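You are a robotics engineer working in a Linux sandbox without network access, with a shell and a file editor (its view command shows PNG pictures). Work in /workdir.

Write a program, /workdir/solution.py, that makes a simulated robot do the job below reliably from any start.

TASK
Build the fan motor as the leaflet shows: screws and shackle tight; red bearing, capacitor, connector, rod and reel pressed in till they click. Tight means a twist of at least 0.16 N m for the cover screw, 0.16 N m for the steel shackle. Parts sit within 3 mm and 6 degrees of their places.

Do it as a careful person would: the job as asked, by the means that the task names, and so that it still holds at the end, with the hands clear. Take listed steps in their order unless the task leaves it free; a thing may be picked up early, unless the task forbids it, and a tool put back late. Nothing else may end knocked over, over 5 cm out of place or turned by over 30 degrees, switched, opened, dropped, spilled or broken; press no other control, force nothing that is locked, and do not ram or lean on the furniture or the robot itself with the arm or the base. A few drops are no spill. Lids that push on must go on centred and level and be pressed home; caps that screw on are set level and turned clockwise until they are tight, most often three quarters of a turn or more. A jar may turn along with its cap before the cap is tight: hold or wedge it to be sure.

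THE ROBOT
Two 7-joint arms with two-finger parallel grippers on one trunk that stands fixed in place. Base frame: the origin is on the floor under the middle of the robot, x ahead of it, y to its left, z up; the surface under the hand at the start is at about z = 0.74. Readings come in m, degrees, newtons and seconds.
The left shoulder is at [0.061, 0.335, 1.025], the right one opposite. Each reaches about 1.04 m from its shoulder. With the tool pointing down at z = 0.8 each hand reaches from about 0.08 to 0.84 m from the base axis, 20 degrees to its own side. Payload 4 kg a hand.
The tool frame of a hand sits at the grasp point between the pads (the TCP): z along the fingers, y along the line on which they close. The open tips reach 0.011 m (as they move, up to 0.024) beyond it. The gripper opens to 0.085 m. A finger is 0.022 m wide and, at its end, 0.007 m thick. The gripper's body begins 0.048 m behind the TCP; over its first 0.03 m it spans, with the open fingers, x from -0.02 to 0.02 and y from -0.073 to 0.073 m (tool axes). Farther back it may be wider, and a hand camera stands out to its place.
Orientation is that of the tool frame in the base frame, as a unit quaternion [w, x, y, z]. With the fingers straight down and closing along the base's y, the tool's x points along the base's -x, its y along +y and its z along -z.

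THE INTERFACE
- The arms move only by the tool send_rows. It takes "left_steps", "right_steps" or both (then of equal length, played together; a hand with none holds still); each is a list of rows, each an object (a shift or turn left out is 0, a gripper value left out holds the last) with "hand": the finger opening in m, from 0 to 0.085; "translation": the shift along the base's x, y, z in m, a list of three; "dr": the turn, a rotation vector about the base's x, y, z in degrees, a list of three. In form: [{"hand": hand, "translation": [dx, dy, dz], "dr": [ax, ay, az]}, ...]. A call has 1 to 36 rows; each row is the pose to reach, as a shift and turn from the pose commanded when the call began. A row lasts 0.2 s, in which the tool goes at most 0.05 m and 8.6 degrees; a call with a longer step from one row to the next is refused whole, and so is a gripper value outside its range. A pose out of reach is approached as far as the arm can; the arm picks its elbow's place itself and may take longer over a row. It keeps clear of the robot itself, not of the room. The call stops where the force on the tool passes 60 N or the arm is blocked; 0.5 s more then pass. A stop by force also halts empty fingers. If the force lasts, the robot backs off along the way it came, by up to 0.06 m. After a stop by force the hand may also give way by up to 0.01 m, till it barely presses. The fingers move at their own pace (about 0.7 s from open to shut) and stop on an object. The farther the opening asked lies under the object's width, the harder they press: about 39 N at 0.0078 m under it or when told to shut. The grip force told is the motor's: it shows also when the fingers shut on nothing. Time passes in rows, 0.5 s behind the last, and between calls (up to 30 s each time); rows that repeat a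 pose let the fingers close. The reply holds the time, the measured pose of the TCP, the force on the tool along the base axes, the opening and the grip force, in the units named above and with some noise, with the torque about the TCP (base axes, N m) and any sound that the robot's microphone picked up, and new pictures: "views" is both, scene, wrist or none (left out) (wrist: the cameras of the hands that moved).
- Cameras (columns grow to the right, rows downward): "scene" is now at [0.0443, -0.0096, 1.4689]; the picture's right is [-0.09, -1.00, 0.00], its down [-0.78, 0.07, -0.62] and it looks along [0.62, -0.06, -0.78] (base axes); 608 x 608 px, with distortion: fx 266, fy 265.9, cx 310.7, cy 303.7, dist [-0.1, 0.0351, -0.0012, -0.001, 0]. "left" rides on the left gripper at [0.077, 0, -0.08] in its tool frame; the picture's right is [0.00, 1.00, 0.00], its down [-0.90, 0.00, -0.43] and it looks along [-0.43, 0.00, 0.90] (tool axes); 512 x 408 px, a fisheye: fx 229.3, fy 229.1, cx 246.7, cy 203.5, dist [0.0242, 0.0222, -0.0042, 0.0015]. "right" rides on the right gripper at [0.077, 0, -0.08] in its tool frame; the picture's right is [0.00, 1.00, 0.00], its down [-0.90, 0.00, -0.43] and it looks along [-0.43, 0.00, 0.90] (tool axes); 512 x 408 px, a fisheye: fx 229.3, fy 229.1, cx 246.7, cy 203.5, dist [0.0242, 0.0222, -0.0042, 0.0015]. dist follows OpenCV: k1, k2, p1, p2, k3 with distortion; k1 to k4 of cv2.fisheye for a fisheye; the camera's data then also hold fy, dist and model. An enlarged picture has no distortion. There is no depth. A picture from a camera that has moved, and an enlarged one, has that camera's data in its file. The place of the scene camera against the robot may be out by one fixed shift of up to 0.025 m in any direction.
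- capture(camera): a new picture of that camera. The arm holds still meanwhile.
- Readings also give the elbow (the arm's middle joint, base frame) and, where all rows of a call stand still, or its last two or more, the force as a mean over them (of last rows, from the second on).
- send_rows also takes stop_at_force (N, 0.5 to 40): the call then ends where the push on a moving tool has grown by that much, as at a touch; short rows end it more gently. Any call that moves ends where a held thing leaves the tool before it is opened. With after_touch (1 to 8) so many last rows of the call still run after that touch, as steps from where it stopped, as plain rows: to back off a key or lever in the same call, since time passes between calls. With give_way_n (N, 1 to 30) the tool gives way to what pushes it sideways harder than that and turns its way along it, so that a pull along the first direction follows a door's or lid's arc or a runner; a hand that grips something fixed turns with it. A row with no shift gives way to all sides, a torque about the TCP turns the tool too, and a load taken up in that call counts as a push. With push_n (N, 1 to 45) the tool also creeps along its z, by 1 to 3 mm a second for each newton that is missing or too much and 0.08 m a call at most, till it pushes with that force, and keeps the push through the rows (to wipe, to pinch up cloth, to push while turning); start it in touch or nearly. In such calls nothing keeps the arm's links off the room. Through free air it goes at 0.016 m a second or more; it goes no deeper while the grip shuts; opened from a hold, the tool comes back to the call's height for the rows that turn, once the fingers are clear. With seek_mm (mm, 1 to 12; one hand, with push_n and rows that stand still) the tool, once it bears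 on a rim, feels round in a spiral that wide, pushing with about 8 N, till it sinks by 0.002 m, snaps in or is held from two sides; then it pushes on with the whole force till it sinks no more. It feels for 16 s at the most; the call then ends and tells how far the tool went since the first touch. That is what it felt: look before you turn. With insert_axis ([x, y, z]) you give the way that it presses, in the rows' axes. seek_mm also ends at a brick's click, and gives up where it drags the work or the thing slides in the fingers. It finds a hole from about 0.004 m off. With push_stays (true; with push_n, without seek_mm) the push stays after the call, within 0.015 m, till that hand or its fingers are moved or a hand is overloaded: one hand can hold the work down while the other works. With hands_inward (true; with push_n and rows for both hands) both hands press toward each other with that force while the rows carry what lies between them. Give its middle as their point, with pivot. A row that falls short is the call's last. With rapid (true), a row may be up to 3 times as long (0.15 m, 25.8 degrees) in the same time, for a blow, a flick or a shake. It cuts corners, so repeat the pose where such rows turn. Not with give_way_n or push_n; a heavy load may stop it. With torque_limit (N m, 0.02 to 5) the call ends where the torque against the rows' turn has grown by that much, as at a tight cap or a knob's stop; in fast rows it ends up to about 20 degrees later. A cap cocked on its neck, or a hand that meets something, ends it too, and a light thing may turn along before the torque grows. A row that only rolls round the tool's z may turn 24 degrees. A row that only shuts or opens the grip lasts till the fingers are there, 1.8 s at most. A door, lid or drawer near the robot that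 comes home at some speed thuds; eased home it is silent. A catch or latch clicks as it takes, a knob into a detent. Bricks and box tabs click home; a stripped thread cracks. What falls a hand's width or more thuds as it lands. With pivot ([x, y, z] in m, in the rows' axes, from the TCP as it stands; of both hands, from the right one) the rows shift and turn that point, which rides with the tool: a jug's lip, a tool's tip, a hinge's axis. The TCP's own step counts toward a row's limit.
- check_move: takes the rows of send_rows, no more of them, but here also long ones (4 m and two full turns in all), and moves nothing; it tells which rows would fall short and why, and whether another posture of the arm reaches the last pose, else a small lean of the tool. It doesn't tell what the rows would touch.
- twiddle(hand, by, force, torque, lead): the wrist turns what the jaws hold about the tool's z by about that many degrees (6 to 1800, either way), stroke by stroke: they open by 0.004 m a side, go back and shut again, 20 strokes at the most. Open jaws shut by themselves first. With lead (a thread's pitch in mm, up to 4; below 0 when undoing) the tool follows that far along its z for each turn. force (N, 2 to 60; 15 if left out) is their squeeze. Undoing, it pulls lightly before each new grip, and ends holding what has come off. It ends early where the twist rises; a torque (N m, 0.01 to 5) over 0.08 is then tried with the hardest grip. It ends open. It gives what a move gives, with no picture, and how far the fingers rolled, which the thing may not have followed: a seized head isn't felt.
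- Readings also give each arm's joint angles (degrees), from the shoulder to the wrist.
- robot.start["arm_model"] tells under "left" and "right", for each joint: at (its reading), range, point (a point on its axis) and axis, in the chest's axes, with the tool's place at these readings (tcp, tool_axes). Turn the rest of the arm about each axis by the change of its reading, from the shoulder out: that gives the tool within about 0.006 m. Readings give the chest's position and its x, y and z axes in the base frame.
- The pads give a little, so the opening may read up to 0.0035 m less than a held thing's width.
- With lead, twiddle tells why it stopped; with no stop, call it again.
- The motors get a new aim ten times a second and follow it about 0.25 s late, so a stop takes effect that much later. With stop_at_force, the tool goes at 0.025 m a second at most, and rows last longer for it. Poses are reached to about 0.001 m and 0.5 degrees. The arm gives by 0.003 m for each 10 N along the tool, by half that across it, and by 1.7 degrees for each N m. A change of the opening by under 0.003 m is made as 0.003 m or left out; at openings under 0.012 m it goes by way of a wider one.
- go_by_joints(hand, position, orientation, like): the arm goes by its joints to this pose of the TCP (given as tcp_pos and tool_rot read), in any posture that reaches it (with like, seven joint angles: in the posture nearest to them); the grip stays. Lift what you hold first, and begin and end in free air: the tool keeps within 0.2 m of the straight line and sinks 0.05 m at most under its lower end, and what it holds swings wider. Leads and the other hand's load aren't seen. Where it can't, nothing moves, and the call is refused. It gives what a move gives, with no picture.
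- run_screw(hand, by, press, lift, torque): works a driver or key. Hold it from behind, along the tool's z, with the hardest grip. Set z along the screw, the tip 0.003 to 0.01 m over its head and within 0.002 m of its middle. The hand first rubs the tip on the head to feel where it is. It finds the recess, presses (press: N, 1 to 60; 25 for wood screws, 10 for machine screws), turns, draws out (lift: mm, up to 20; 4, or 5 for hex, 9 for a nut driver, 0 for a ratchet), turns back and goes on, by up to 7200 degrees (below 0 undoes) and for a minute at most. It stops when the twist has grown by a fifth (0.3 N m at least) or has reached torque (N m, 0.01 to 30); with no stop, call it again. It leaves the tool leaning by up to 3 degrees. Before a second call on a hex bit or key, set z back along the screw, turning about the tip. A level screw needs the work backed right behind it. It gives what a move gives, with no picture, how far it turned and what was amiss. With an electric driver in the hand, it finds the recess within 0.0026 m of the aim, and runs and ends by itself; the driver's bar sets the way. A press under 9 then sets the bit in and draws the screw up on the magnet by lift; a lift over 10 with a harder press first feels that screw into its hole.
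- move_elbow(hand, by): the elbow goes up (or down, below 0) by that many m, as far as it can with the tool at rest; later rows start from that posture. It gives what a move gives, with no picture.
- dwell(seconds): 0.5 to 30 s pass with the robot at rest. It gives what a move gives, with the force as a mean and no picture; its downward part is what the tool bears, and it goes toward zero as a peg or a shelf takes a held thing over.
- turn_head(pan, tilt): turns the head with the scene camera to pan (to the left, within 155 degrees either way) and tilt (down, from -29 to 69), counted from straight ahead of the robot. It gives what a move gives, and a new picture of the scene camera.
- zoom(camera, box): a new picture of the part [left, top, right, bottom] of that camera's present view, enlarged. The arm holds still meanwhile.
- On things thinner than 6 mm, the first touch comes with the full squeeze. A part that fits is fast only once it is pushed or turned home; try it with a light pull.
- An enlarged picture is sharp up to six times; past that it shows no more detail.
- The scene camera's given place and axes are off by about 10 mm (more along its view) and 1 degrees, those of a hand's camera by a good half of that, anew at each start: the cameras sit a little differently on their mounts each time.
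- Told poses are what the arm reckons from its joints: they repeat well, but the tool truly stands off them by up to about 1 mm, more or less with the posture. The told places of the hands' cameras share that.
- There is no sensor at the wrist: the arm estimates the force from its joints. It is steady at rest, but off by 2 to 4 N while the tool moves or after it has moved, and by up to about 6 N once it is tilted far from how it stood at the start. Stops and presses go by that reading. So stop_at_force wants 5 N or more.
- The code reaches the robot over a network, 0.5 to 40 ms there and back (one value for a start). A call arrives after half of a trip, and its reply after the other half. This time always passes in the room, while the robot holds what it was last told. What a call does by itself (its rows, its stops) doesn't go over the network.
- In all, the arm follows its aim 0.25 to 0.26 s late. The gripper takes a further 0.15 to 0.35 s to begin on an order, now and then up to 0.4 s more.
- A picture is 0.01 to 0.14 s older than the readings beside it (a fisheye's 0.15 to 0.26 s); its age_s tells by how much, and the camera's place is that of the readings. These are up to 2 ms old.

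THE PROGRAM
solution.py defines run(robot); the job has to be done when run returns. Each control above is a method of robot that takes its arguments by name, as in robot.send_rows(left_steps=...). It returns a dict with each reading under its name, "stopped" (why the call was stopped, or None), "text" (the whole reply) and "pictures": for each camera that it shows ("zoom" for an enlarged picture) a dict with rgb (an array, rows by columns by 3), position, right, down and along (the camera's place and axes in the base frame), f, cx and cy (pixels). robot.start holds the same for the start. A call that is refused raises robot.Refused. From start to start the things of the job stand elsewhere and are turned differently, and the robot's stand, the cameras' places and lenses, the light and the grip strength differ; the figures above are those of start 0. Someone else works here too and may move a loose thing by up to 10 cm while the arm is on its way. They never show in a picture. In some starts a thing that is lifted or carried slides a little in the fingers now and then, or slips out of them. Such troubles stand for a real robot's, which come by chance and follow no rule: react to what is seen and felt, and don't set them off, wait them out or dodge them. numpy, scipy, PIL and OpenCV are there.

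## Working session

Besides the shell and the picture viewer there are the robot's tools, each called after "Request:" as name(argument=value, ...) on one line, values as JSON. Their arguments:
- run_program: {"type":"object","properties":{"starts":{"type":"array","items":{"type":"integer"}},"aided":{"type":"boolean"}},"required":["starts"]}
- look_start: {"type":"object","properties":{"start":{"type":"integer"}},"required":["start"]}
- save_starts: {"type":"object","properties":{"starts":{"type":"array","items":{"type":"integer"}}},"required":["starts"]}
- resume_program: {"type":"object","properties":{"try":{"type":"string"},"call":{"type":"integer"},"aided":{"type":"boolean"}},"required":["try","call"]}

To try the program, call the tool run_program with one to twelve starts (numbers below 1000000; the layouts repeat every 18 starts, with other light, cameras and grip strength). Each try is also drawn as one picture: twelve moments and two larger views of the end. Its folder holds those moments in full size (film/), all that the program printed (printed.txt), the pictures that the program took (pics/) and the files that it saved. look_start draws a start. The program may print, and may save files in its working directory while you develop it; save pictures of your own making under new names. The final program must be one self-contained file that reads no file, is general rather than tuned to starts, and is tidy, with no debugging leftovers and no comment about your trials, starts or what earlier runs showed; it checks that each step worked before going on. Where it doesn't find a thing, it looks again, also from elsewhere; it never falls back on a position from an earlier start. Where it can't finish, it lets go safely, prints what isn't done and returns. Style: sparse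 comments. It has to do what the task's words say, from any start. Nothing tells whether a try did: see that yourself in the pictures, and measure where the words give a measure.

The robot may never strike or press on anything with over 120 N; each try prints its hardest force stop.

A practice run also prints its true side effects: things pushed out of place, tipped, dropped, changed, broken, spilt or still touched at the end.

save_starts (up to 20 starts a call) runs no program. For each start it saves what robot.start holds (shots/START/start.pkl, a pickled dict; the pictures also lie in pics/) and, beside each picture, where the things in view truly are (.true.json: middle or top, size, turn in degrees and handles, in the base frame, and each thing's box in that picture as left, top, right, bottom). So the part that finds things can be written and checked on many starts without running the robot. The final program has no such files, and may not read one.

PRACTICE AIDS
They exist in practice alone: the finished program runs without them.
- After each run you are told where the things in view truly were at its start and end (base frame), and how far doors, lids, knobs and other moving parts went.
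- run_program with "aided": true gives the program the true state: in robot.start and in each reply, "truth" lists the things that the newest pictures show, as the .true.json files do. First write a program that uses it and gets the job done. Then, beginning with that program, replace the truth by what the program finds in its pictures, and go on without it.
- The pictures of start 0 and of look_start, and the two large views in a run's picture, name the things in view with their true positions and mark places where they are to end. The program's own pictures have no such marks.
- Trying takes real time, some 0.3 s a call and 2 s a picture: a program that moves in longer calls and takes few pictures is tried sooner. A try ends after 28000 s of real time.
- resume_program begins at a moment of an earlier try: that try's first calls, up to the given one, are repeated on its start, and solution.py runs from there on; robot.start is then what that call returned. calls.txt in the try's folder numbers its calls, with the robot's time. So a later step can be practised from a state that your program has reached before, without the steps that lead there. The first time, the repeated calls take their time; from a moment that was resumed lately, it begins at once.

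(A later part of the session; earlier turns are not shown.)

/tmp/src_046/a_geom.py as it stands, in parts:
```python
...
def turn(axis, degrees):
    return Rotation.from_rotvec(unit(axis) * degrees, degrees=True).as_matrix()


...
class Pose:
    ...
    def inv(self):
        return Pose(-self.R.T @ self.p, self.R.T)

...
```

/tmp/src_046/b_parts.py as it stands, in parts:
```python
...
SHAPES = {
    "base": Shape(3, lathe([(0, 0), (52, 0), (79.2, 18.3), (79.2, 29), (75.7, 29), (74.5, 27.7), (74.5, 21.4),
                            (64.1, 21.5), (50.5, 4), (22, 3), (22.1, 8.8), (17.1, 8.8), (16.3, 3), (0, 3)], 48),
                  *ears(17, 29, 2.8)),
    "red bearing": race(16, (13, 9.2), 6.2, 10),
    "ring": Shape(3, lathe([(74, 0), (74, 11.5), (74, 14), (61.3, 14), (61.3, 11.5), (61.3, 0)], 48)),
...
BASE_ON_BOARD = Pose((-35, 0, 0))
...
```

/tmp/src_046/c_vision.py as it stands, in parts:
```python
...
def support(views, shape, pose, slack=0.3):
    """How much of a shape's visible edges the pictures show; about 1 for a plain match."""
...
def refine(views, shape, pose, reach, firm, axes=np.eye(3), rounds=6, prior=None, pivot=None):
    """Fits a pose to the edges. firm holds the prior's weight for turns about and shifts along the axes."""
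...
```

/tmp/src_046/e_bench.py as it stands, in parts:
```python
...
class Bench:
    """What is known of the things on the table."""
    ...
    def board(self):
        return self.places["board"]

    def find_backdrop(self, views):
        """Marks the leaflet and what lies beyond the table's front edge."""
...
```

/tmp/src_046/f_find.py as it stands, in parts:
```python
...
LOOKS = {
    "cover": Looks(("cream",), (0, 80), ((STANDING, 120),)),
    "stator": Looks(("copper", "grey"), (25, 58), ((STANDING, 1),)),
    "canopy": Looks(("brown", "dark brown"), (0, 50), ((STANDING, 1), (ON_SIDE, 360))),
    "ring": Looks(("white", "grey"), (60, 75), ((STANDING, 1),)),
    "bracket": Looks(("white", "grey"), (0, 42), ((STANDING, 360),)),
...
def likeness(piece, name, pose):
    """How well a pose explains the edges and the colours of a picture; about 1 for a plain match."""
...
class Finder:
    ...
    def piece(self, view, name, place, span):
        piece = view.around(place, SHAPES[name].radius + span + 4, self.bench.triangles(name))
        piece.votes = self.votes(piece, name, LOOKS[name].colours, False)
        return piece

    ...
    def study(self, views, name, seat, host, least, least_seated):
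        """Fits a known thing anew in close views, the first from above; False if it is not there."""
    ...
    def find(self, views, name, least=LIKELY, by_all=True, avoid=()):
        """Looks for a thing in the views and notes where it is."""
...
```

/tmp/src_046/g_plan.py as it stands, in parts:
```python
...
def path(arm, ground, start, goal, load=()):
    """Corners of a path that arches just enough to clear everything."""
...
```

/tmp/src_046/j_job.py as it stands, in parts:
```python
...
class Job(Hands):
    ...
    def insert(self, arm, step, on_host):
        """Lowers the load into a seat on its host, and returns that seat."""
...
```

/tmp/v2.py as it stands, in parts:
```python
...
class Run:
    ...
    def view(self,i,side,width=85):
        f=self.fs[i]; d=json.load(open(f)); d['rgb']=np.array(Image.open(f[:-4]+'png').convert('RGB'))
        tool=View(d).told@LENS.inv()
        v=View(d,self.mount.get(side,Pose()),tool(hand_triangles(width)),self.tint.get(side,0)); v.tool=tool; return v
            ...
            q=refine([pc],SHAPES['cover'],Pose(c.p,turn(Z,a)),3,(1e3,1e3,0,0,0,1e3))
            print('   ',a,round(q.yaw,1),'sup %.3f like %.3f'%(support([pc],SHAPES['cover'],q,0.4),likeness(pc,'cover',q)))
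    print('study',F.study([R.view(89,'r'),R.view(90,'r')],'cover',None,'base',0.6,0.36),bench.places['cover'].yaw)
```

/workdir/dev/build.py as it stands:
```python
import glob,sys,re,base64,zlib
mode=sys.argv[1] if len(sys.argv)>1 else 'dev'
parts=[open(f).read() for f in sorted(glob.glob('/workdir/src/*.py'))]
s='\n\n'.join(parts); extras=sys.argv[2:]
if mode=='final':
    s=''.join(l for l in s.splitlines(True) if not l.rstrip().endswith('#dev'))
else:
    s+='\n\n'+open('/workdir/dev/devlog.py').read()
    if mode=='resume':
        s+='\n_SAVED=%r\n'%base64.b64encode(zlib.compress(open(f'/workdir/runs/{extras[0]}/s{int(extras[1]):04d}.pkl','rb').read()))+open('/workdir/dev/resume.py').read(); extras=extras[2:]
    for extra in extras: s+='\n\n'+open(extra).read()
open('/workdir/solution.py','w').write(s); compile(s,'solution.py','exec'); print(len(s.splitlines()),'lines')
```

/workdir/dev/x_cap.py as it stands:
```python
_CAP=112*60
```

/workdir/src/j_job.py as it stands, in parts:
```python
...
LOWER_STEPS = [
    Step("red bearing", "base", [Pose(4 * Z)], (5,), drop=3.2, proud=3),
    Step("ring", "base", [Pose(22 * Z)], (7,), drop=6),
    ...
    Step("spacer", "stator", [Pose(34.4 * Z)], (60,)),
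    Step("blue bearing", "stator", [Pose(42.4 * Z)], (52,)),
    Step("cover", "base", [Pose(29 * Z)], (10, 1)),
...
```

```bash
cd /workdir; cat src/i_hands.py; cat src/c_vision.py
```

```text
# ---------------------------------------------------------------- picking up and putting down

# Poses in the tool's frame: the one believed, and the one that the picture gave when it was last taken.
Load = namedtuple("Load", "name width pose pictured")


def fit_held(view, name, expected, tool, width, search):
    """The pose of a thing between the pads, where it may have turned a little and sunk."""
    if name in SCREWS:
        return fit_held_screw(view, expected, tool)
    shape, pads = SHAPES[name], tool((finger_tip(width) - 4) * Z)
    apt = np.array([4 if name == "ring" else 1.2, 2.5 if name in ("stator", "rod") else 5, 4, 0.7, 0.4, 3])
    firm, pivot = 0.25 / (apt * np.repeat([np.radians(shape.radius), 1], 3)) ** 2, expected.inv()(pads)

    def merit(pose, slack):
        change = np.r_[rotvec(pose.R @ expected.R.T) @ tool.R, (pose(pivot) - pads) @ tool.R]
        return support([view], shape, pose, slack) - 0.02 * np.log1p((change / apt) ** 2).sum()

    starts = [expected]
    if search:
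        turns = [np.eye(3)] + [turn(tool.R[:, k], a * apt[k]) for k in range(3) for a in spread(0.6, 1.2, 2, 3)[1:]]
        slid = [expected.turned(R, pads) - down * Z for R in turns for down in (0, 2, 4.5, 7, 10)]
        starts += sorted(slid, key=lambda pose: -merit(pose, 1))[:4]
    fits = [refine([view], shape, pose, 1.5 if search else 0.6, firm, tool.R, 7, expected, pivot) for pose in starts]
    return max(fits, key=lambda pose: merit(pose, 0.3))


def fit_held_screw(view, expected, tool):
    """The pose of a screw between the pads, where it turns easily; its height is kept."""
    shape, head, across = SHAPES["screw"], 13.5 * Z, tool.R[:, 1]
    skew = np.cross(across, expected.R[:, 2])
    if norm(skew) > 0.7:
        turns = [turn(across, a) @ turn(skew, b) for a in range(-36, 37, 3) for b in spread(4, 8, 12)]
    else:
        turns = [turn(tool.R[:, 0], a) @ turn(tool.R[:, 2], b) for a, b in itertools.product(spread(5, 10, 15), repeat=2)]

    def merit(pose):
        change = np.r_[angle(pose.R[:, 2], expected.R[:, 2]), (pose(head) - expected(head)) @ tool.R]
        return support([view], shape, pose) - 0.02 * np.log1p((change / (6, 1, 0.6, 2)) ** 2).sum()

    swept = sweep(view, shape, [expected.turned(R, expected(head)) for R in turns], 3.5, 0.2)
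    starts = [expected] + [pose for _, pose in swept[:12]]
    firm = (0.002, 0.002, 0.002, 0.01, 0.01, 0.5)
    return max((refine([view], shape, pose, 0.7, firm, rounds=5, pivot=head) for pose in starts), key=merit)


def fit_driver(view, expected, grip):
    """The pose of the screwdriver, turned about the grip so that the wings of its bit match a picture."""
    shape = SHAPES["bit"]
    spun = [expected @ Pose(R=turn(Z, a)) for a in range(0, 90, 6)]
    fits = [refine([view], shape, pose, 0.6, (0.3, 0.3, 0, 0, 0, 1e3), pivot=4 * Z)
            for _, pose in sweep(view, shape, spun, 10, 0.2)[:5]]
    tip = max(fits, key=lambda pose: support([view], shape, pose)).p
    return expected.turned(swing(expected.p - grip, tip - grip), grip)


def widest_play(ground, name, tool, width, most):
    """How far each finger can open beyond a thing, with some room to spare."""
    for play in np.arange(most, 3, -1.5):
        if clearance(ground, tool.R, tool.p, width, play, slack=2)[0] > floor_margin(name) - 1:
            return play
    return 3


class Hands(Workshop):
    def plan_move(self, name, seats, drop, entry, handicaps):
        """The next move toward a seat, which may be that of a neighbour that is in the way."""
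        planner = Planner(self.arms, self.bench, name, seats, drop, handicaps, self.failed[name], self.refused[name], self.used[name])
        plan = planner.plan(self.make_ready, entry)
        self.refused[name] = planner.refused
        if plan:
            return plan
        sites = np.array([self.places[name].p, self.places["base"].p, seats[0].p])

        def away(point):
            return np.linalg.norm((sites - point)[:, :2], axis=1).min()

        near = [other for other in self.loose() if other in self.places and other not in (name, "driver")]
        for other in sorted(near, key=lambda other: away(self.places[other].p) - SHAPES[other].radius)[:4]:
            if Planner(self.arms, self.bench, name, seats, drop, without=other).next_move():
                self.locate(other)
                places = free_places(self.bench.relief(), self.bench.board, SHAPES[other].standing_room, 9)
                rests = [Pose(place) for place in sorted(places, key=away)[-2:]]
                plan = rests and Planner(self.arms, self.bench, other, rests, 0).plan(self.make_ready, 0)
                if plan:
                    return plan._replace(final=False)
        return planner.rough_plan(self.make_ready)

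    def recheck(self, arm, name, pose):
        """The pose of a thing right under the hand, if it is still there."""
        shape, point = SHAPES[name], pose(SHAPES[name].middle)
        if hidden(pose(shape.skin[::6]), arm.pose(arm.camera.p), np.concatenate(self.bench.triangles(name))).mean() > 0.85:
            return pose
        piece = self.finder.piece(arm.view(point, min(shape.radius + 14, 115)), name, point, 12)
        slid = [found for _, found in sweep(piece, shape, [pose], 5, np.clip(shape.radius / 25, 0.4, 1))]
        fits = [refine([piece], shape, start, 1.8, (1e3, 1e3, 0.01, 0, 0, 1e3)) for start in [pose] + slid]
        score, found = max(((likeness(piece, name, fit), fit) for fit in fits), key=lambda f: f[0])
        log("  recheck", name, score, found.p - pose.p)  #dev
        keep("recheck", piece, [(name, found)], before=pose)  #dev
        if score < (self.least(name) if shape.radius > 35 else 0.8 * LIKELY):
            raise Trouble(f"the {name} is no longer where it was")
        self.places[name] = found
        return found

    def pick(self, plan):
        arm, name, ground = plan.arm, plan.name, self.bench.relief(plan.name)
        tool = plan.start @ plan.grasp
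        room = clearance(ground, tool.R, tool.p, plan.width, 3)[0]
        self.failed[name].append(tool.R)
        self.travel(arm, way_in(tool, 45), plan.width + 2 * widest_play(ground, name, tool, plan.width, 9))
        pose = self.recheck(arm, name, plan.start)
        tool = pose @ plan.grasp
        arm.move(way_in(tool, 40))
        if all(arm.feel(way_in(tool, 3), force) > 2.5 for force in (7, 10)):
            raise Trouble(f"the fingers met something on the way to the {name}")
        arm.settle(way_in(tool, 2.5), lift=0.4)
        if room < 1.2:
            touched = arm.feel(tool - 4 * Z, 6) > 0.9
            higher = (arm.pose.p[2] - tool.p[2] + room) * touched
            log("  touch", higher, room, arm.read("wrist_force"))  #dev
            arm.move(arm.aim.at_height(tool.p[2] + higher + 1.0 - room))
            pose = self.recheck(arm, name, pose)
            arm.settle(pose @ plan.grasp + (np.clip(higher, -2.5, 2.5) + 0.5 - room) * Z, lift=0)
        else:
            arm.move(tool)
        self.close_on(arm, name, plan.width, pose)
        self.failed[name].clear()

    def lift(self, arm):
        arm.move(way_in(arm.aim, 30), step=15)

    def close_on(self, arm, name, width, pose):
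        """Grips a thing and measures how it sits between the pads."""
        shape = SHAPES[name]
        arm.grip(0)
        log("  grip", name, arm.width, width, arm.pose.p, arm.pose.R[:, 2], *told(self, name, pose))  #dev
        if not width - 3.6 < arm.width < width + (4 if name == "ring" else 1.8):
            raise Trouble(f"the fingers did not close on the {name}")
        del self.places[name]
        view = self.sight(arm, name, pose(shape.middle), min(shape.radius + 10, 100))
        pose = refine([view], shape, pose, 2, (0.3, 0.3, 0.01, 0, 0, 100))
        pictured = fit_held(view, name, pose, arm.pose, width, False)
        pose = pictured if name in SCREWS else pose
        arm.load = Load(name, width, arm.pose.inv() @ pose, arm.pose.inv() @ pictured)
        log("  held", arm.load.pose(shape.middle), arm.load.pictured(shape.middle), pose.tilt, support([view], shape, pictured))  #dev
        keep("held", view, [(name, pose)])  #dev

    def holds(self, arm):
        return arm.load is not None and arm.width > arm.load.width - 4.5

    def gauge(self, arm):
        """Notes how far the load has slid in the fingers."""
        load, tool = arm.load, arm.pose
        if not self.holds(arm):
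            raise Trouble(f"the {load.name} has left the fingers")
        shape, expected = SHAPES[load.name], tool @ load.pictured
        view = arm.view(expected(shape.middle), min(shape.radius + 16, 100))
        found = fit_held(view, load.name, expected, tool, load.width, True)
        shift = np.linalg.norm(view.project(found(shape.skin)) - view.project(expected(shape.skin)), axis=1)
        shift = shift.mean() / view.scale(found.p)
        log("  gauge", shift, tool.inv()(found(shape.middle)) - load.pictured(shape.middle), rotvec(tool.R.T @ found.R @ load.pictured.R.T), support([view], shape, found), arm.width)  #dev
        keep("gauge", view, [(load.name, found)], before=expected)  #dev
        if shift > 0.15 or load.name in SCREWS:
            pictured = tool.inv() @ found
            arm.load = load._replace(pose=pictured @ load.pictured.inv() @ load.pose, pictured=pictured)
        log("  in hand", *told(self, load.name, arm.pose @ arm.load.pose))  #dev

    def release(self, arm, lands=None):
        load, ground = arm.load, self.bench.relief()
        arm.grip(load.width + 2 * widest_play(ground, load.name, arm.pose + 2 * Z, load.width, 6))
        self.places[load.name], arm.load = lands or arm.pose @ load.pose, None
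        arm.move(way_in(arm.aim, 45), step=20)

    def put_down(self, arm, target):
        self.travel(arm, target @ arm.load.pose.inv() + 25 * Z)
        self.gauge(arm)
        tool = target @ arm.load.pose.inv()
        arm.move(tool + 12 * Z)
        arm.feel(tool - 3 * Z, 6)
        arm.move(arm.aim + 0.6 * Z)
        log("  put", (arm.pose @ arm.load.pose).p - target.p)  #dev
        self.release(arm, target)

    def relay(self, plan):
        """Puts the load where the next grasp gets at it."""
        self.lift(plan.arm)
        if plan.target:
            self.put_down(plan.arm, plan.target)
            self.used[plan.name].append(plan.target)
        else:
            self.lay_aside(plan.arm)

    def lay_aside(self, arm):
        """Puts the load down on a free place; what would stand on end is leant over."""
        load, ground, options = arm.load, self.bench.relief(), []
        shape = SHAPES[load.name]
        on_end = arm.holds_from_behind or load.name in SCREWS and (arm.pose @ load.pose).tilt > 150
        places = free_places(ground, self.bench.board, min(shape.radius, 80), 3)
        for place, yaw, lean in itertools.product(places, range(-180, 180, 30), (-60, 60) if on_end else (0,)):
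            target = Pose(R=turn(Z, yaw) @ arm.pose.R @ turn(Y, lean) @ load.pose.R)
            target += place - target(shape.middle)
            target -= ground.gap(target(shape.skin)) * Z
            tool = target @ load.pose.inv()
            hand_down = max(-clearance(ground, tool.R, tool.p, load.width, 3)[0], 0)
            options.append((arm.strain(tool.R, tool.p) + abs(yaw) / 60 + hand_down, target + hand_down * Z))
        for cost, target in sorted(options, key=lambda option: option[0])[:5]:
            if cost < 25 and self.holds(arm) and arm.reaches([target @ load.pose.inv()]):
                with contextlib.suppress(Trouble):
                    return self.put_down(arm, target)
        if self.holds(arm) and arm.feel(arm.aim - 170 * Z) < 2:
            arm.feel(arm.aim - 170 * Z)
        if arm.load:
            self.release(arm)

    def recover(self, arm, keep_driver):
        """Empties a hand without dropping anything and lifts it clear."""
        arm.aim = arm.pose
        if arm.load and not self.holds(arm):
            shape, last = SHAPES[arm.load.name], arm.pose @ arm.load.pose
            self.places[arm.load.name] = self.bench.relief().rest(shape, last.R, last(shape.middle))
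            arm.load = None
        if arm.load:
            with contextlib.suppress(Trouble):
                self.lift(arm)
            if not (keep_driver and arm.holds_from_behind):
                self.lay_aside(arm)
        elif not arm.parked and arm.aim.p[2] < 1080:
            if arm.read("grasp_force") > 5 and arm.width > 2:
                arm.grip(arm.width + 10)
            arm.move(arm.aim - 60 * arm.aim.R[:, 2] if arm.aim.R[2, 2] > -0.45 else way_in(arm.aim, 30), step=20)
# ---------------------------------------------------------------- pictures and model fitting

NO_TRIANGLES = np.zeros((0, 3, 3))
COLOURS = {  # ranges of View.tones
    "wood": ((0.33, 0.52), (-0.26, -0.02), (-0.5, 1.2)),
    "grey": ((0.09, 0.32), (-0.02, 0.26), (-1.5, 2)),
    "white": ((0.08, 0.3), (0.02, 0.24), (0.45, 2)),
    "black": ((0.11, 0.32), (0.02, 0.26), (-2, -0.12)),
    "cream": ((0.17, 0.34), (-0.26, -0.02), (0.4, 2)),
    "brass": ((0.12, 0.5), (-0.9, -0.29), (-0.7, 2)),
    "yellow": ((0.2, 0.6), (-2.5, -0.5), (-0.2, 2)),
    "green": ((-1.2, -0.2), (-0.7, -0.14), (-0.5, 2)),
    "blue": ((-0.7, 0.05), (0.35, 1.2), (-0.6, 2)),
    "red": ((0.85, 1.8), (-0.2, 0.3), (-0.6, 1)),
    "brown": ((0.46, 0.85), (-0.07, 0.2), (-1.5, 0.4)),
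    "dark brown": ((0.36, 0.75), (-0.3, 0.12), (-1.8, -0.45)),
    "orange": ((0.53, 0.95), (-0.45, -0.06), (0.1, 1.3)),
    "copper": ((0.6, 1.6), (-1.5, -0.3), (-1, 1.5)),
}


class View:
    """An enlarged picture. Its camera is the told pose followed by the mount's correction."""

    def __init__(self, picture, mount=Pose(), hand=NO_TRIANGLES, tint=0):
        axes = np.array([picture[k] for k in ("right", "down", "along")], float).T
        self.told = Pose(np.array(picture["position"]) * 1000, Rotation.from_matrix(axes).as_matrix())
        self.camera = self.told @ mount
        self.f, self.centre = picture["f"], np.array([picture["cx"], picture["cy"]])
        self.rgb = np.asarray(picture["rgb"])
        self.hand, self.blockers, self.tint = hand, hand, tint
        self.size = np.array(self.rgb.shape[1::-1])
        self.slopes = {}
        self.votes = None

    def project(self, points):
        local = (points - self.camera.p) @ self.camera.R
        return local[..., :2] / np.maximum(local[..., 2:], 1) * self.f + self.centre

    def ray(self, pixels):
        pixels = (np.asarray(pixels, float) - self.centre) / self.f
        return np.concatenate([pixels, np.ones_like(pixels[..., :1])], -1) @ self.camera.R.T

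    def on_plane(self, pixels, z):
        ray = self.ray(pixels)
        return self.camera.p + ray * (z - self.camera.p[2]) / ray[..., 2:]

    def scale(self, point):
        """Pixels per millimetre at a point."""
        return self.f / ((point - self.camera.p) @ self.camera.R[:, 2])

    def sees(self, points, margin=3):
        pixels = self.project(points)
        seen = ((pixels > margin) & (pixels < self.size - 1 - margin)).all(1)
        return seen & ~hidden(points, self.camera.p, self.blockers)

    def around(self, point, radius, others=()):
        """The piece of the picture round a point, in which the other triangles also hide things."""
        piece, middle = copy.copy(self), self.project(point)
        half = radius * self.scale(point) * np.hypot(1, (middle - self.centre) / self.f)
        low = np.clip(middle - half, 0, self.size - 16).astype(int)
        high = np.clip(middle + half, low + 16, self.size).astype(int)
        piece.rgb, piece.slopes = self.rgb[low[1]:high[1], low[0]:high[0]], {}
        piece.centre, piece.size = self.centre - low, high - low
        triangles = np.concatenate([self.blockers, *others])
        pixels = piece.project(triangles)
        facing = np.einsum("ij,ij->i", normals_of(triangles), triangles[:, 0] - self.camera.p) < 0
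        piece.blockers = triangles[facing & (pixels.max(1) > 0).all(1) & (pixels.min(1) < piece.size).all(1)]
        return piece

    def frontmost(self, things, zoom=1):
        """For each pixel, the number of the nearest of some sets of triangles, or -1."""
        triangles = np.concatenate(things) - self.camera.p
        pixels = self.project(triangles + self.camera.p)
        shown = np.einsum("ij,ij->i", normals_of(triangles), triangles[:, 0]) < 0
        shown &= (triangles @ self.camera.R[:, 2]).min(1) > 5
        shown = np.flatnonzero(shown & (pixels.max(1) > 0).all(1) & (pixels.min(1) < self.size).all(1))
        shown = shown[np.argsort(-np.linalg.norm(triangles[shown].mean(1), axis=1))]
        owners = np.repeat(np.arange(len(things)), [len(thing) for thing in things])
        return np.r_[owners[shown], -1][paint((pixels[shown] + 0.5) * zoom - 0.5, np.rint(self.size * zoom).astype(int))]

    def covered(self, triangles, zoom=1):
        return self.frontmost([triangles], zoom) == 0

    def tones(self):
        """Red and blue against green, and brightness: as logarithms, counted from the board's own."""
        red, green, blue = np.log(cv2.GaussianBlur(self.rgb, (0, 0), 0.8).astype(np.float32) + 4).transpose(2, 0, 1)
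        return np.dstack([red - green, blue - green, green]) - self.tint

    def mask(self, *colours):
        tones = self.tones()
        ranges = [np.transpose(COLOURS[colour]) for colour in colours]
        mask = np.any([((tones > low) & (tones < high)).all(2) for low, high in ranges], 0)
        return cv2.morphologyEx(mask.astype(np.uint8), cv2.MORPH_OPEN, np.ones((3, 3), np.uint8)) > 0

    def sample(self, layer, points):
        return cv2.remap(layer.astype(np.float32), self.project(points).astype(np.float32), None, cv2.INTER_LINEAR)

    def slope(self, blur):
        """Colour gradients along columns and rows, in units of the picture's grain."""
        if blur not in self.slopes:
            tone = cv2.GaussianBlur(np.log(self.rgb.astype(np.float32) + 25), (0, 0), blur)
            both = [cv2.Sobel(tone, cv2.CV_32F, k, 1 - k) for k in (1, 0)]
            grain = np.median(np.sqrt((both[0][::3, ::3] ** 2 + both[1][::3, ::3] ** 2).sum(2)))
            self.slopes[blur] = [g / max(grain, 0.04 / blur) for g in both]
        return self.slopes[blur]

    def edges(self, shape, pose):
        """The visible edge points of a shape: their indices, places, pixels and normals in the picture."""
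        shown = shape.outline(pose.inv()(self.camera.p))
        shown = shown[self.sees(pose(shape.points[shown]))]
        points = pose(shape.points[shown])
        pixels = self.project(points)
        along = self.project(points + shape.tangents[shown] @ pose.R.T) - pixels
        weights = np.linalg.norm(along, axis=1) * shape.lengths[shown] / self.scale(pose.p)
        return shown, points, pixels, unit(along)[:, ::-1] * [1, -1], weights

    def contrast(self, pixels, normals, offsets, blur):
        """The gradient across each edge, less that along it, at offsets along its normal."""
        at = (pixels[:, None] + offsets[:, None] * normals[:, None]).astype(np.float32)
        gx, gy = (cv2.remap(g, at, None, cv2.INTER_CUBIC) for g in self.slope(blur))
        nx, ny = normals[:, 0, None, None], normals[:, 1, None, None]
        across, along = (np.linalg.norm(g, axis=2) for g in (gx * nx + gy * ny, gy * nx - gx * ny))
        return np.maximum(across - 1.5 * along, 0), across


def edge_maps(view, zoom):
    """For eight directions, how near each pixel of the shrunk picture is to an edge across that direction."""
    gx, gy = view.slope(1.0 if zoom > 0.4 else 2.0)
    xx, xy, yy = (gx * gx).sum(2), (gx * gy).sum(2), (gy * gy).sum(2)
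    grid = np.mgrid[:view.size[1], :view.size[0]].astype(np.float32)
    maps = []
    for a in np.radians(np.arange(8) * 22.5):
        c, s = float(np.cos(a)), float(np.sin(a))
        power = np.maximum(c * c * xx + 2 * c * s * xy + s * s * yy, 0)
        across, along = np.sqrt(power), np.sqrt(np.maximum(xx + yy - power, 0))
        ahead, behind = (cv2.remap(across, grid[1] + k * c, grid[0] + k * s, cv2.INTER_LINEAR) for k in (1, -1))
        clean = np.maximum(across - along, 0) ** 2 * (across >= np.maximum(ahead, behind))
        ridge = cv2.dilate(clean / (clean + 25), np.ones((2 * int(0.9 / zoom) + 1,) * 2, np.uint8))
        maps.append(cv2.GaussianBlur(cv2.resize(ridge, None, fx=zoom, fy=zoom, interpolation=cv2.INTER_AREA), (0, 0), 0.9))
    maps = np.array(maps)
    return maps - np.array([cv2.blur(m, (15, 15)) for m in maps]) * 0.5


def sweep(view, shape, poses, span, cell):
    """Slides each pose by up to span over the picture. Returns the best places with their scores, best first."""
    scale = view.scale(poses[0](shape.middle))
    zoom = min(1.0, 1 / (cell * scale))
    steps = int(np.ceil(span * scale * zoom))
    maps = np.pad(edge_maps(view, zoom), ((0, 0), (steps, steps + 1), (steps, steps + 1)))
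    if view.votes is not None:
        votes = np.pad(cv2.resize(view.votes, None, fx=zoom, fy=zoom, interpolation=cv2.INTER_AREA), steps)
        votes /= shape.area * (scale * zoom) ** 2 / 2
    found = []
    for pose in poses:
        _, _, pixels, normals, weights = view.edges(shape, pose)
        if weights.sum() < shape.radius:
            continue
        every = len(weights) // 200 + 1
        channels = np.round(np.degrees(np.arctan2(normals[:, 1], normals[:, 0])) / 22.5).astype(int) % 8
        cells = np.round((pixels + 0.5) * zoom - 0.5).astype(int)
        score = sum(w * maps[k, v:v + 2 * steps + 1, u:u + 2 * steps + 1]
                    for w, k, (u, v) in zip(weights[::every], channels[::every], cells[::every]))
        score = score / (0.5 * weights[::every].sum() + 5 * shape.radius / every)
        if view.votes is not None:
            score += cv2.matchTemplate(votes, view.covered(pose(shape.triangles), zoom).astype(np.float32), cv2.TM_CCORR)
        shift = (np.array(np.unravel_index(score.argmax(), score.shape))[::-1] - steps) / zoom
        middle = pose(shape.middle)
        found.append((score.max(), pose + (view.on_plane(view.project(middle) + shift, middle[2]) - middle)))
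    return sorted(found, key=lambda f: -f[0])


def match_edges(view, shape, pose, reach):
    """For each visible edge point: the offset (mm) of the likeliest picture edge, its weight and its Jacobian."""
    shown, points, pixels, normals, weights = view.edges(shape, pose)
    if len(shown) < 3:
        return shown[:0], np.zeros(0), np.zeros(0), np.zeros((0, 3)), np.zeros((0, 3))
    scale = view.scale(pose(shape.middle))
    span = max(reach * scale, 2.0)
    step = max(0.5, span / 16)
    offsets = np.arange(-np.ceil(span / step) - 1, np.ceil(span / step) + 2) * step
    clean, across = view.contrast(pixels, normals, offsets, 1.0 if step < 1 else 2.0)
    middle = across[:, 1:-1]
    peaks = (middle >= across[:, :-2]) & (middle > across[:, 2:])
    strength = peaks * clean[:, 1:-1] ** 2 / (clean[:, 1:-1] ** 2 + 25)
    k = np.argmax(strength * np.exp(-(offsets[1:-1] / span) ** 2), axis=1)
    rows = np.arange(len(k))
    a, b, c = (across[rows, k + j] for j in range(3))
    found = offsets[k + 1] + step * np.clip((a - c) / (2 * np.minimum(a - 2 * b + c, -1e-6)), -1, 1)
    local = (points - view.camera.p) @ view.camera.R
    pull = np.c_[normals, -np.einsum("ij,ij->i", normals, local[:, :2] / local[:, 2:])] * view.f / local[:, 2:]
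    return shown, found / scale, weights * strength[rows, k], pull @ view.camera.R.T / scale, points


def support(views, shape, pose, slack=0.3):
    """How much of a shape's visible edges the pictures show; about 1 for a plain match."""
    got = total = 0.0
    for view in views:
        _, offsets, weights, _, _ = match_edges(view, shape, pose, slack)
        limit = max(slack, 1.2 / view.scale(pose.p))
        got += weights @ np.exp(-(offsets / limit) ** 2)
        total += 0.3 * view.edges(shape, pose)[4].sum() + 5 * shape.radius
    return got / max(total, 1e-6)


def refine(views, shape, pose, reach, firm, axes=np.eye(3), rounds=6, prior=None, pivot=None):
    """Fits a pose to the edges. firm holds the prior's weight for turns about and shifts along the axes."""
    prior, pivot = prior or pose, shape.middle if pivot is None else pivot
    units, both = np.repeat([shape.radius ** 2, 1], 3), np.kron(np.eye(2), axes)
    firm, damping = both @ np.diag(firm * units) @ both.T, np.diag(0.05 * units)
    for window in np.geomspace(reach, min(reach, 0.4), rounds):
        middle = pose(pivot)
        found = [match_edges(view, shape, pose, window) for view in views]
        offsets, weights, pulls, points = (np.concatenate([f[k] for f in found]) for k in range(1, 5))
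        jacobian = np.c_[np.cross(points - middle, pulls), pulls]
        drift = np.r_[np.radians(rotvec(pose.R @ prior.R.T)), middle - prior(pivot)]
        step = np.zeros(6)
        for width in (0.7, 0.45, 0.3):
            w = weights / (1 + ((offsets - jacobian @ step) / (width * window)) ** 2) ** 2
            step = np.linalg.solve(jacobian.T * w @ jacobian + firm + damping, jacobian.T * w @ offsets - firm @ drift)
        pose = pose.turned(Rotation.from_rotvec(step[:3]).as_matrix(), middle) + step[3:]
    return pose


def calibrate(views, shape, pose):
    """Fits the mount of a hand's camera along with the pose of a level thing that all views show."""
    mount = Pose()
    for window in (24, 9, 3, 2, 1.5, 1, 0.7, 0.5, 0.4, 0.4):
        if window == 2:
            pose = max((pose.turned(turn(Z, a), pose.p) for a in range(-12, 13, 2)),
                       key=lambda q: support(views[:3], shape, q, 1.0))
        rows, offsets, weights = [], [], []
        for view in views:
            _, found, weight, pulls, points = match_edges(view, shape, pose, window)
            if window > 5:
                depths = [pose + unit(pose.p - view.camera.p) * d for d in np.linspace(-window, window, 11)]
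                found = pulls @ (sweep(view, shape, depths, window, window / 12)[0][1].p - pose.p)
            rows.append(np.c_[np.cross(points - pose.p, pulls)[:, 2], pulls,
                              -np.cross(points - view.camera.p, pulls) @ view.camera.R, -pulls @ view.camera.R])
            offsets.append(found)
            weights.append(weight)
        jacobian, offsets, weights = map(np.concatenate, (rows, offsets, weights))
        damping = np.diag([1e8 if window > 2 else 1e3, 0.1, 0.1, 0.1, 1e3, 1e3, 1e8 if window > 2 else 1e3, 0.1, 0.1, 0.1])
        step = np.zeros(10)
        for width in (1, 0.6, 0.4):
            w = weights / (1 + ((offsets - jacobian @ step) / (width * window)) ** 2) ** 2
            step = np.linalg.solve(jacobian.T * w @ jacobian + damping, jacobian.T * w @ offsets)
        pose = pose.turned(turn(Z, np.degrees(step[0])), pose.p) + step[1:4]
        mount = mount @ Pose(step[7:], Rotation.from_rotvec(step[4:7]).as_matrix())
        for view in views:
            view.camera = view.told @ mount
    return pose, mount
```

```bash
cd /workdir; cat /tmp/pm.py; python3 /tmp/pm.py 046_start119 5 330 85-99; cat runs/046_start119/printed.txt | head -30
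```

```text
import sys,glob,json,cv2,numpy as np
from PIL import Image
run,cols,size=sys.argv[1],int(sys.argv[2]),int(sys.argv[3]); i0,i1=map(int,sys.argv[4].split('-'))
fs=sorted(glob.glob(f'/workdir/runs/{run}/pics/*_zoom.png'),key=lambda f:int(f.split('/')[-1].split('_')[0]))
calls=[l.split() for l in open(f'/workdir/runs/{run}/calls.txt') if 'zoom' in l]
ims=[]
for i in range(i0,i1+1):
    im=Image.open(fs[i]).convert('RGB'); im.thumbnail((size,size)); a=np.zeros((size,size,3),np.uint8); a[:im.size[1],:im.size[0]]=im
    cv2.putText(a,f'{i} c{calls[i][0]} {calls[i][1]}s',(2,14),0,0.5,(255,0,0),1); ims.append(a)
ims+=[ims[0]*0]*(-len(ims)%cols)
Image.fromarray(np.vstack([np.hstack(ims[i:i+cols]) for i in range(0,len(ims),cols)])).save('/tmp/m.png')
fitting the cover: the right arm stopped: stopped in row 8 (right hand): the held thing left the tool; the commanded pose is now the measured one
fitting the screw 1: the screw 1 does not go into its place
fitting the screw 2: the screw 2 does not go into its place
The fan motor is built.
```

View /tmp/m.png

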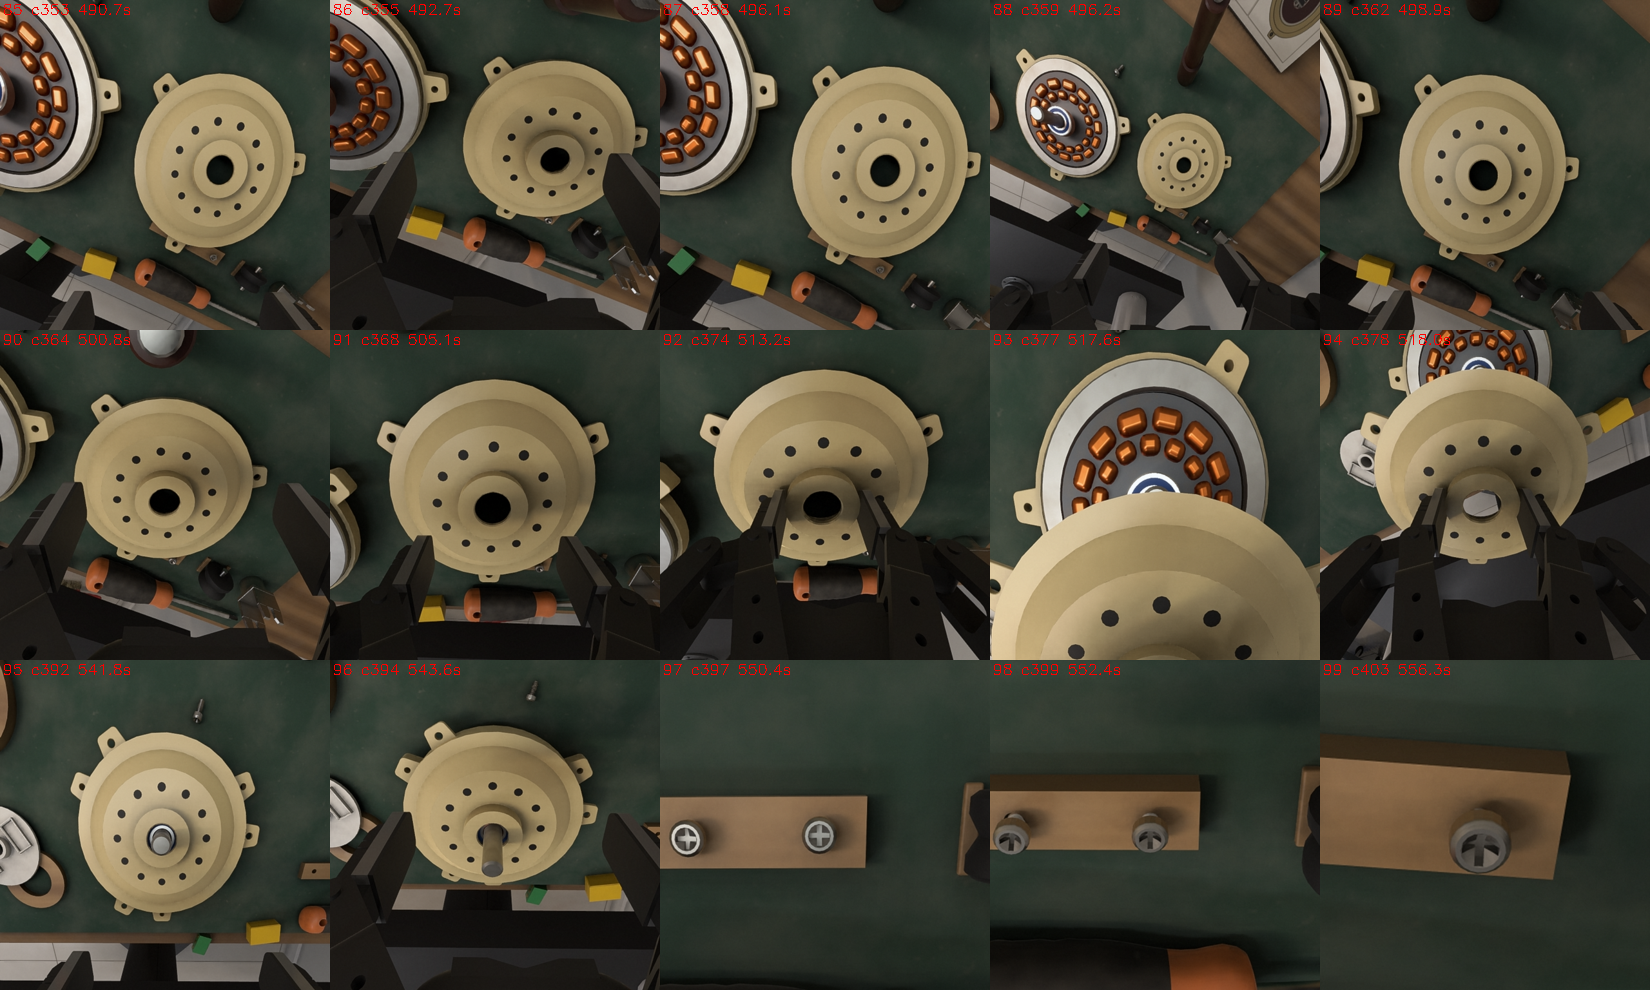

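```bash
cd /workdir; cat dev/show.py | head -40; cat > /tmp/v3.py <<'E'
import sys; sys.path.insert(0,'/tmp')
from v2 import *
import show
G=Finder.study.__globals__
G['log']=lambda *a: print('   ',*a); G['keep']=lambda *a,**k: None
R=Run('046_start119',Pose((434,-40,752)))
print(R.base.p,R.base.yaw)
bench=Bench(R.base@BASE_ON_BOARD.inv()); bench.places['base']=R.base; bench.places['leaflet']=bench.board@Pose((240,0,-12))
sv=[R.view(i,'l' if i<23 else 'r') for i in range(13,33)]
bench.find_backdrop(sv); F=Finder(bench)
for n in LOOKS: print(n,round(F.find(sv,n),2),bench.places.get(n,Pose()).p.round())
for n,z in (('red bearing',4),('ring',22),('stator',5.5),('spacer',39.9),('blue bearing',47.9)): bench.places[n]=R.base@Pose(z*Z)
import pickle
ov=[R.view(87,'r'),R.view(88,'r')]
print('find',F.find(ov,'cover'));c=bench.places['cover'];print(c.p,c.yaw,c.tilt)
st=[R.view(89,'r'),R.view(90,'r')]
print('study',F.study(st,'cover',None,'base',0.6,0.36));c=bench.places['cover'];print(c.p,c.yaw,c.tilt)
for v in (st[0],st[1],R.view(91,'r')):
    pc=F.piece(v,'cover',c(SHAPES['cover'].middle),20)
    for a in (0,30,60,90):
        q=refine([pc],SHAPES['cover'],c@Pose(R=turn(Z,a)),3,(1e3,1e3,0,0,0,1e3))
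        print('   ',a,round(q.yaw,1),'sup %.3f like %.3f'%(support([pc],SHAPES['cover'],q,0.4),likeness(pc,'cover',q)))
E
python3 dev/build.py dev dev/x_cap.py; python3 /tmp/v3.py
```

```text
import sys; sys.path.insert(0,'/workdir/dev')
from tools import *
def unplain(x):
    if isinstance(x,(tuple,list)) and len(x)==3 and isinstance(x[0],str) and x[0]=='P': return Pose(x[1],x[2])
    if isinstance(x,dict): return {k:unplain(v) for k,v in x.items()}
    if isinstance(x,list): return [unplain(v) for v in x]
    return x
def folder(run): return sorted(glob.glob(f'/workdir/runs/*{run}' if 'start' in run else f'/workdir/runs/{run}*'))[-1]
def K(run,n):
    e=unplain(pickle.load(open(f'{folder(run)}/k{int(n):03d}.pkl','rb'))); v=View.__new__(View)
    v.rgb=cv2.imdecode(e['jpg'],1); v.camera=v.told=e['camera']; v.f=e['f']; v.centre=e['centre']; v.tint=e['tint']; v.hand=e['hand'].astype(float); v.blockers=e['blockers'].astype(float); v.size=np.array(v.rgb.shape[1::-1]); v.slopes={}; v.votes=None
    e['v']=v; return e
if __name__=='__main__':
    cols,size=int(sys.argv[1]),int(sys.argv[2]); ims=[]
    for a in sys.argv[3:]:
        if 'start' in a: run=a; continue
        for n in (range(int(a.split('-')[0]),int(a.split('-')[1])+1) if '-' in a else [a]):
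            e=K(run,n); ims.append(overlay(e['v'],[(SHAPES[m],q) for m,q in e['items']],size/max(e['v'].size),f"{run.split('start')[1]}:{n} {e['tag']}"))
    mont(ims,cols=cols,size=size)
def bench_of(e):
    B=Bench(e['places']['board']); B.places.update(e['places']); B.backdrop=e.get('floor',B.backdrop); return B
def tags(run,a=1,b=999):
    return [(n,pickle.load(open(f,'rb'))['tag']) for n in range(a,b+1) for f in glob.glob(f'{folder(run)}/k{n:03d}.pkl')]
def job_at(run,call):
    ns=globals(); exec(open('/workdir/dev/resume.py').read(),ns)
    job=Job.__new__(Job); restore(job,pickle.load(open(f'{folder(run)}/s{int(call):04d}.pkl','rb'))); return job
def log(*a): print(*a)
2579 lines
[434.12 -40.78 752.47] 0.3289086421721166
cover 1.08 [ 530. -315.  752.]
stator 0.71 [554. 139. 752.]
canopy 0.91 [614. 343. 748.]
ring 0.97 [383. 329. 752.]
bracket 0.99 [421. 135. 753.]
rod 0.52 [ 584. -163.  752.]
driver 0.52 [ 338. -417.  759.]
capacitor 0.84 [ 302. -173.  761.]
connector 0.7 [ 287. -105.  747.]
red bearing 0.95 [584.  23. 752.]
blue bearing 0.91 [ 609. -113.  752.]
spacer 0.97 [296. -29. 740.]
reel 0.7 [ 377. -340.  769.]
shackle 0.85 [ 394. -395.  752.]
screw 1 0.68 [ 394. -285.  752.]
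screw 2 0.66 [ 394. -250.  760.]
screw 3 0.48 [547. -78. 755.]
find 0.9496685585438374
[ 471.26 -229.26  760.13] -0.48485334352481785 5.702583726297989
      likeness 1.0306574662407222 0
study True
[ 471.51 -229.23  760.71] 4.570615036289797 5.684424422605433
    0 4.6 sup 1.301 like 1.122
    30 34.7 sup 1.163 like 1.032
    60 64.7 sup 1.160 like 1.030
    90 94.7 sup 1.159 like 1.030
    0 4.4 sup 0.955 like 0.931
    30 34.4 sup 0.817 like 0.841
    60 64.5 sup 0.829 like 0.854
    90 94.5 sup 0.826 like 0.848
    0 4.3 sup 1.045 like 0.954
    30 34.6 sup 0.914 like 0.870
    60 64.6 sup 0.928 like 0.880
    90 94.6 sup 0.912 like 0.869
```

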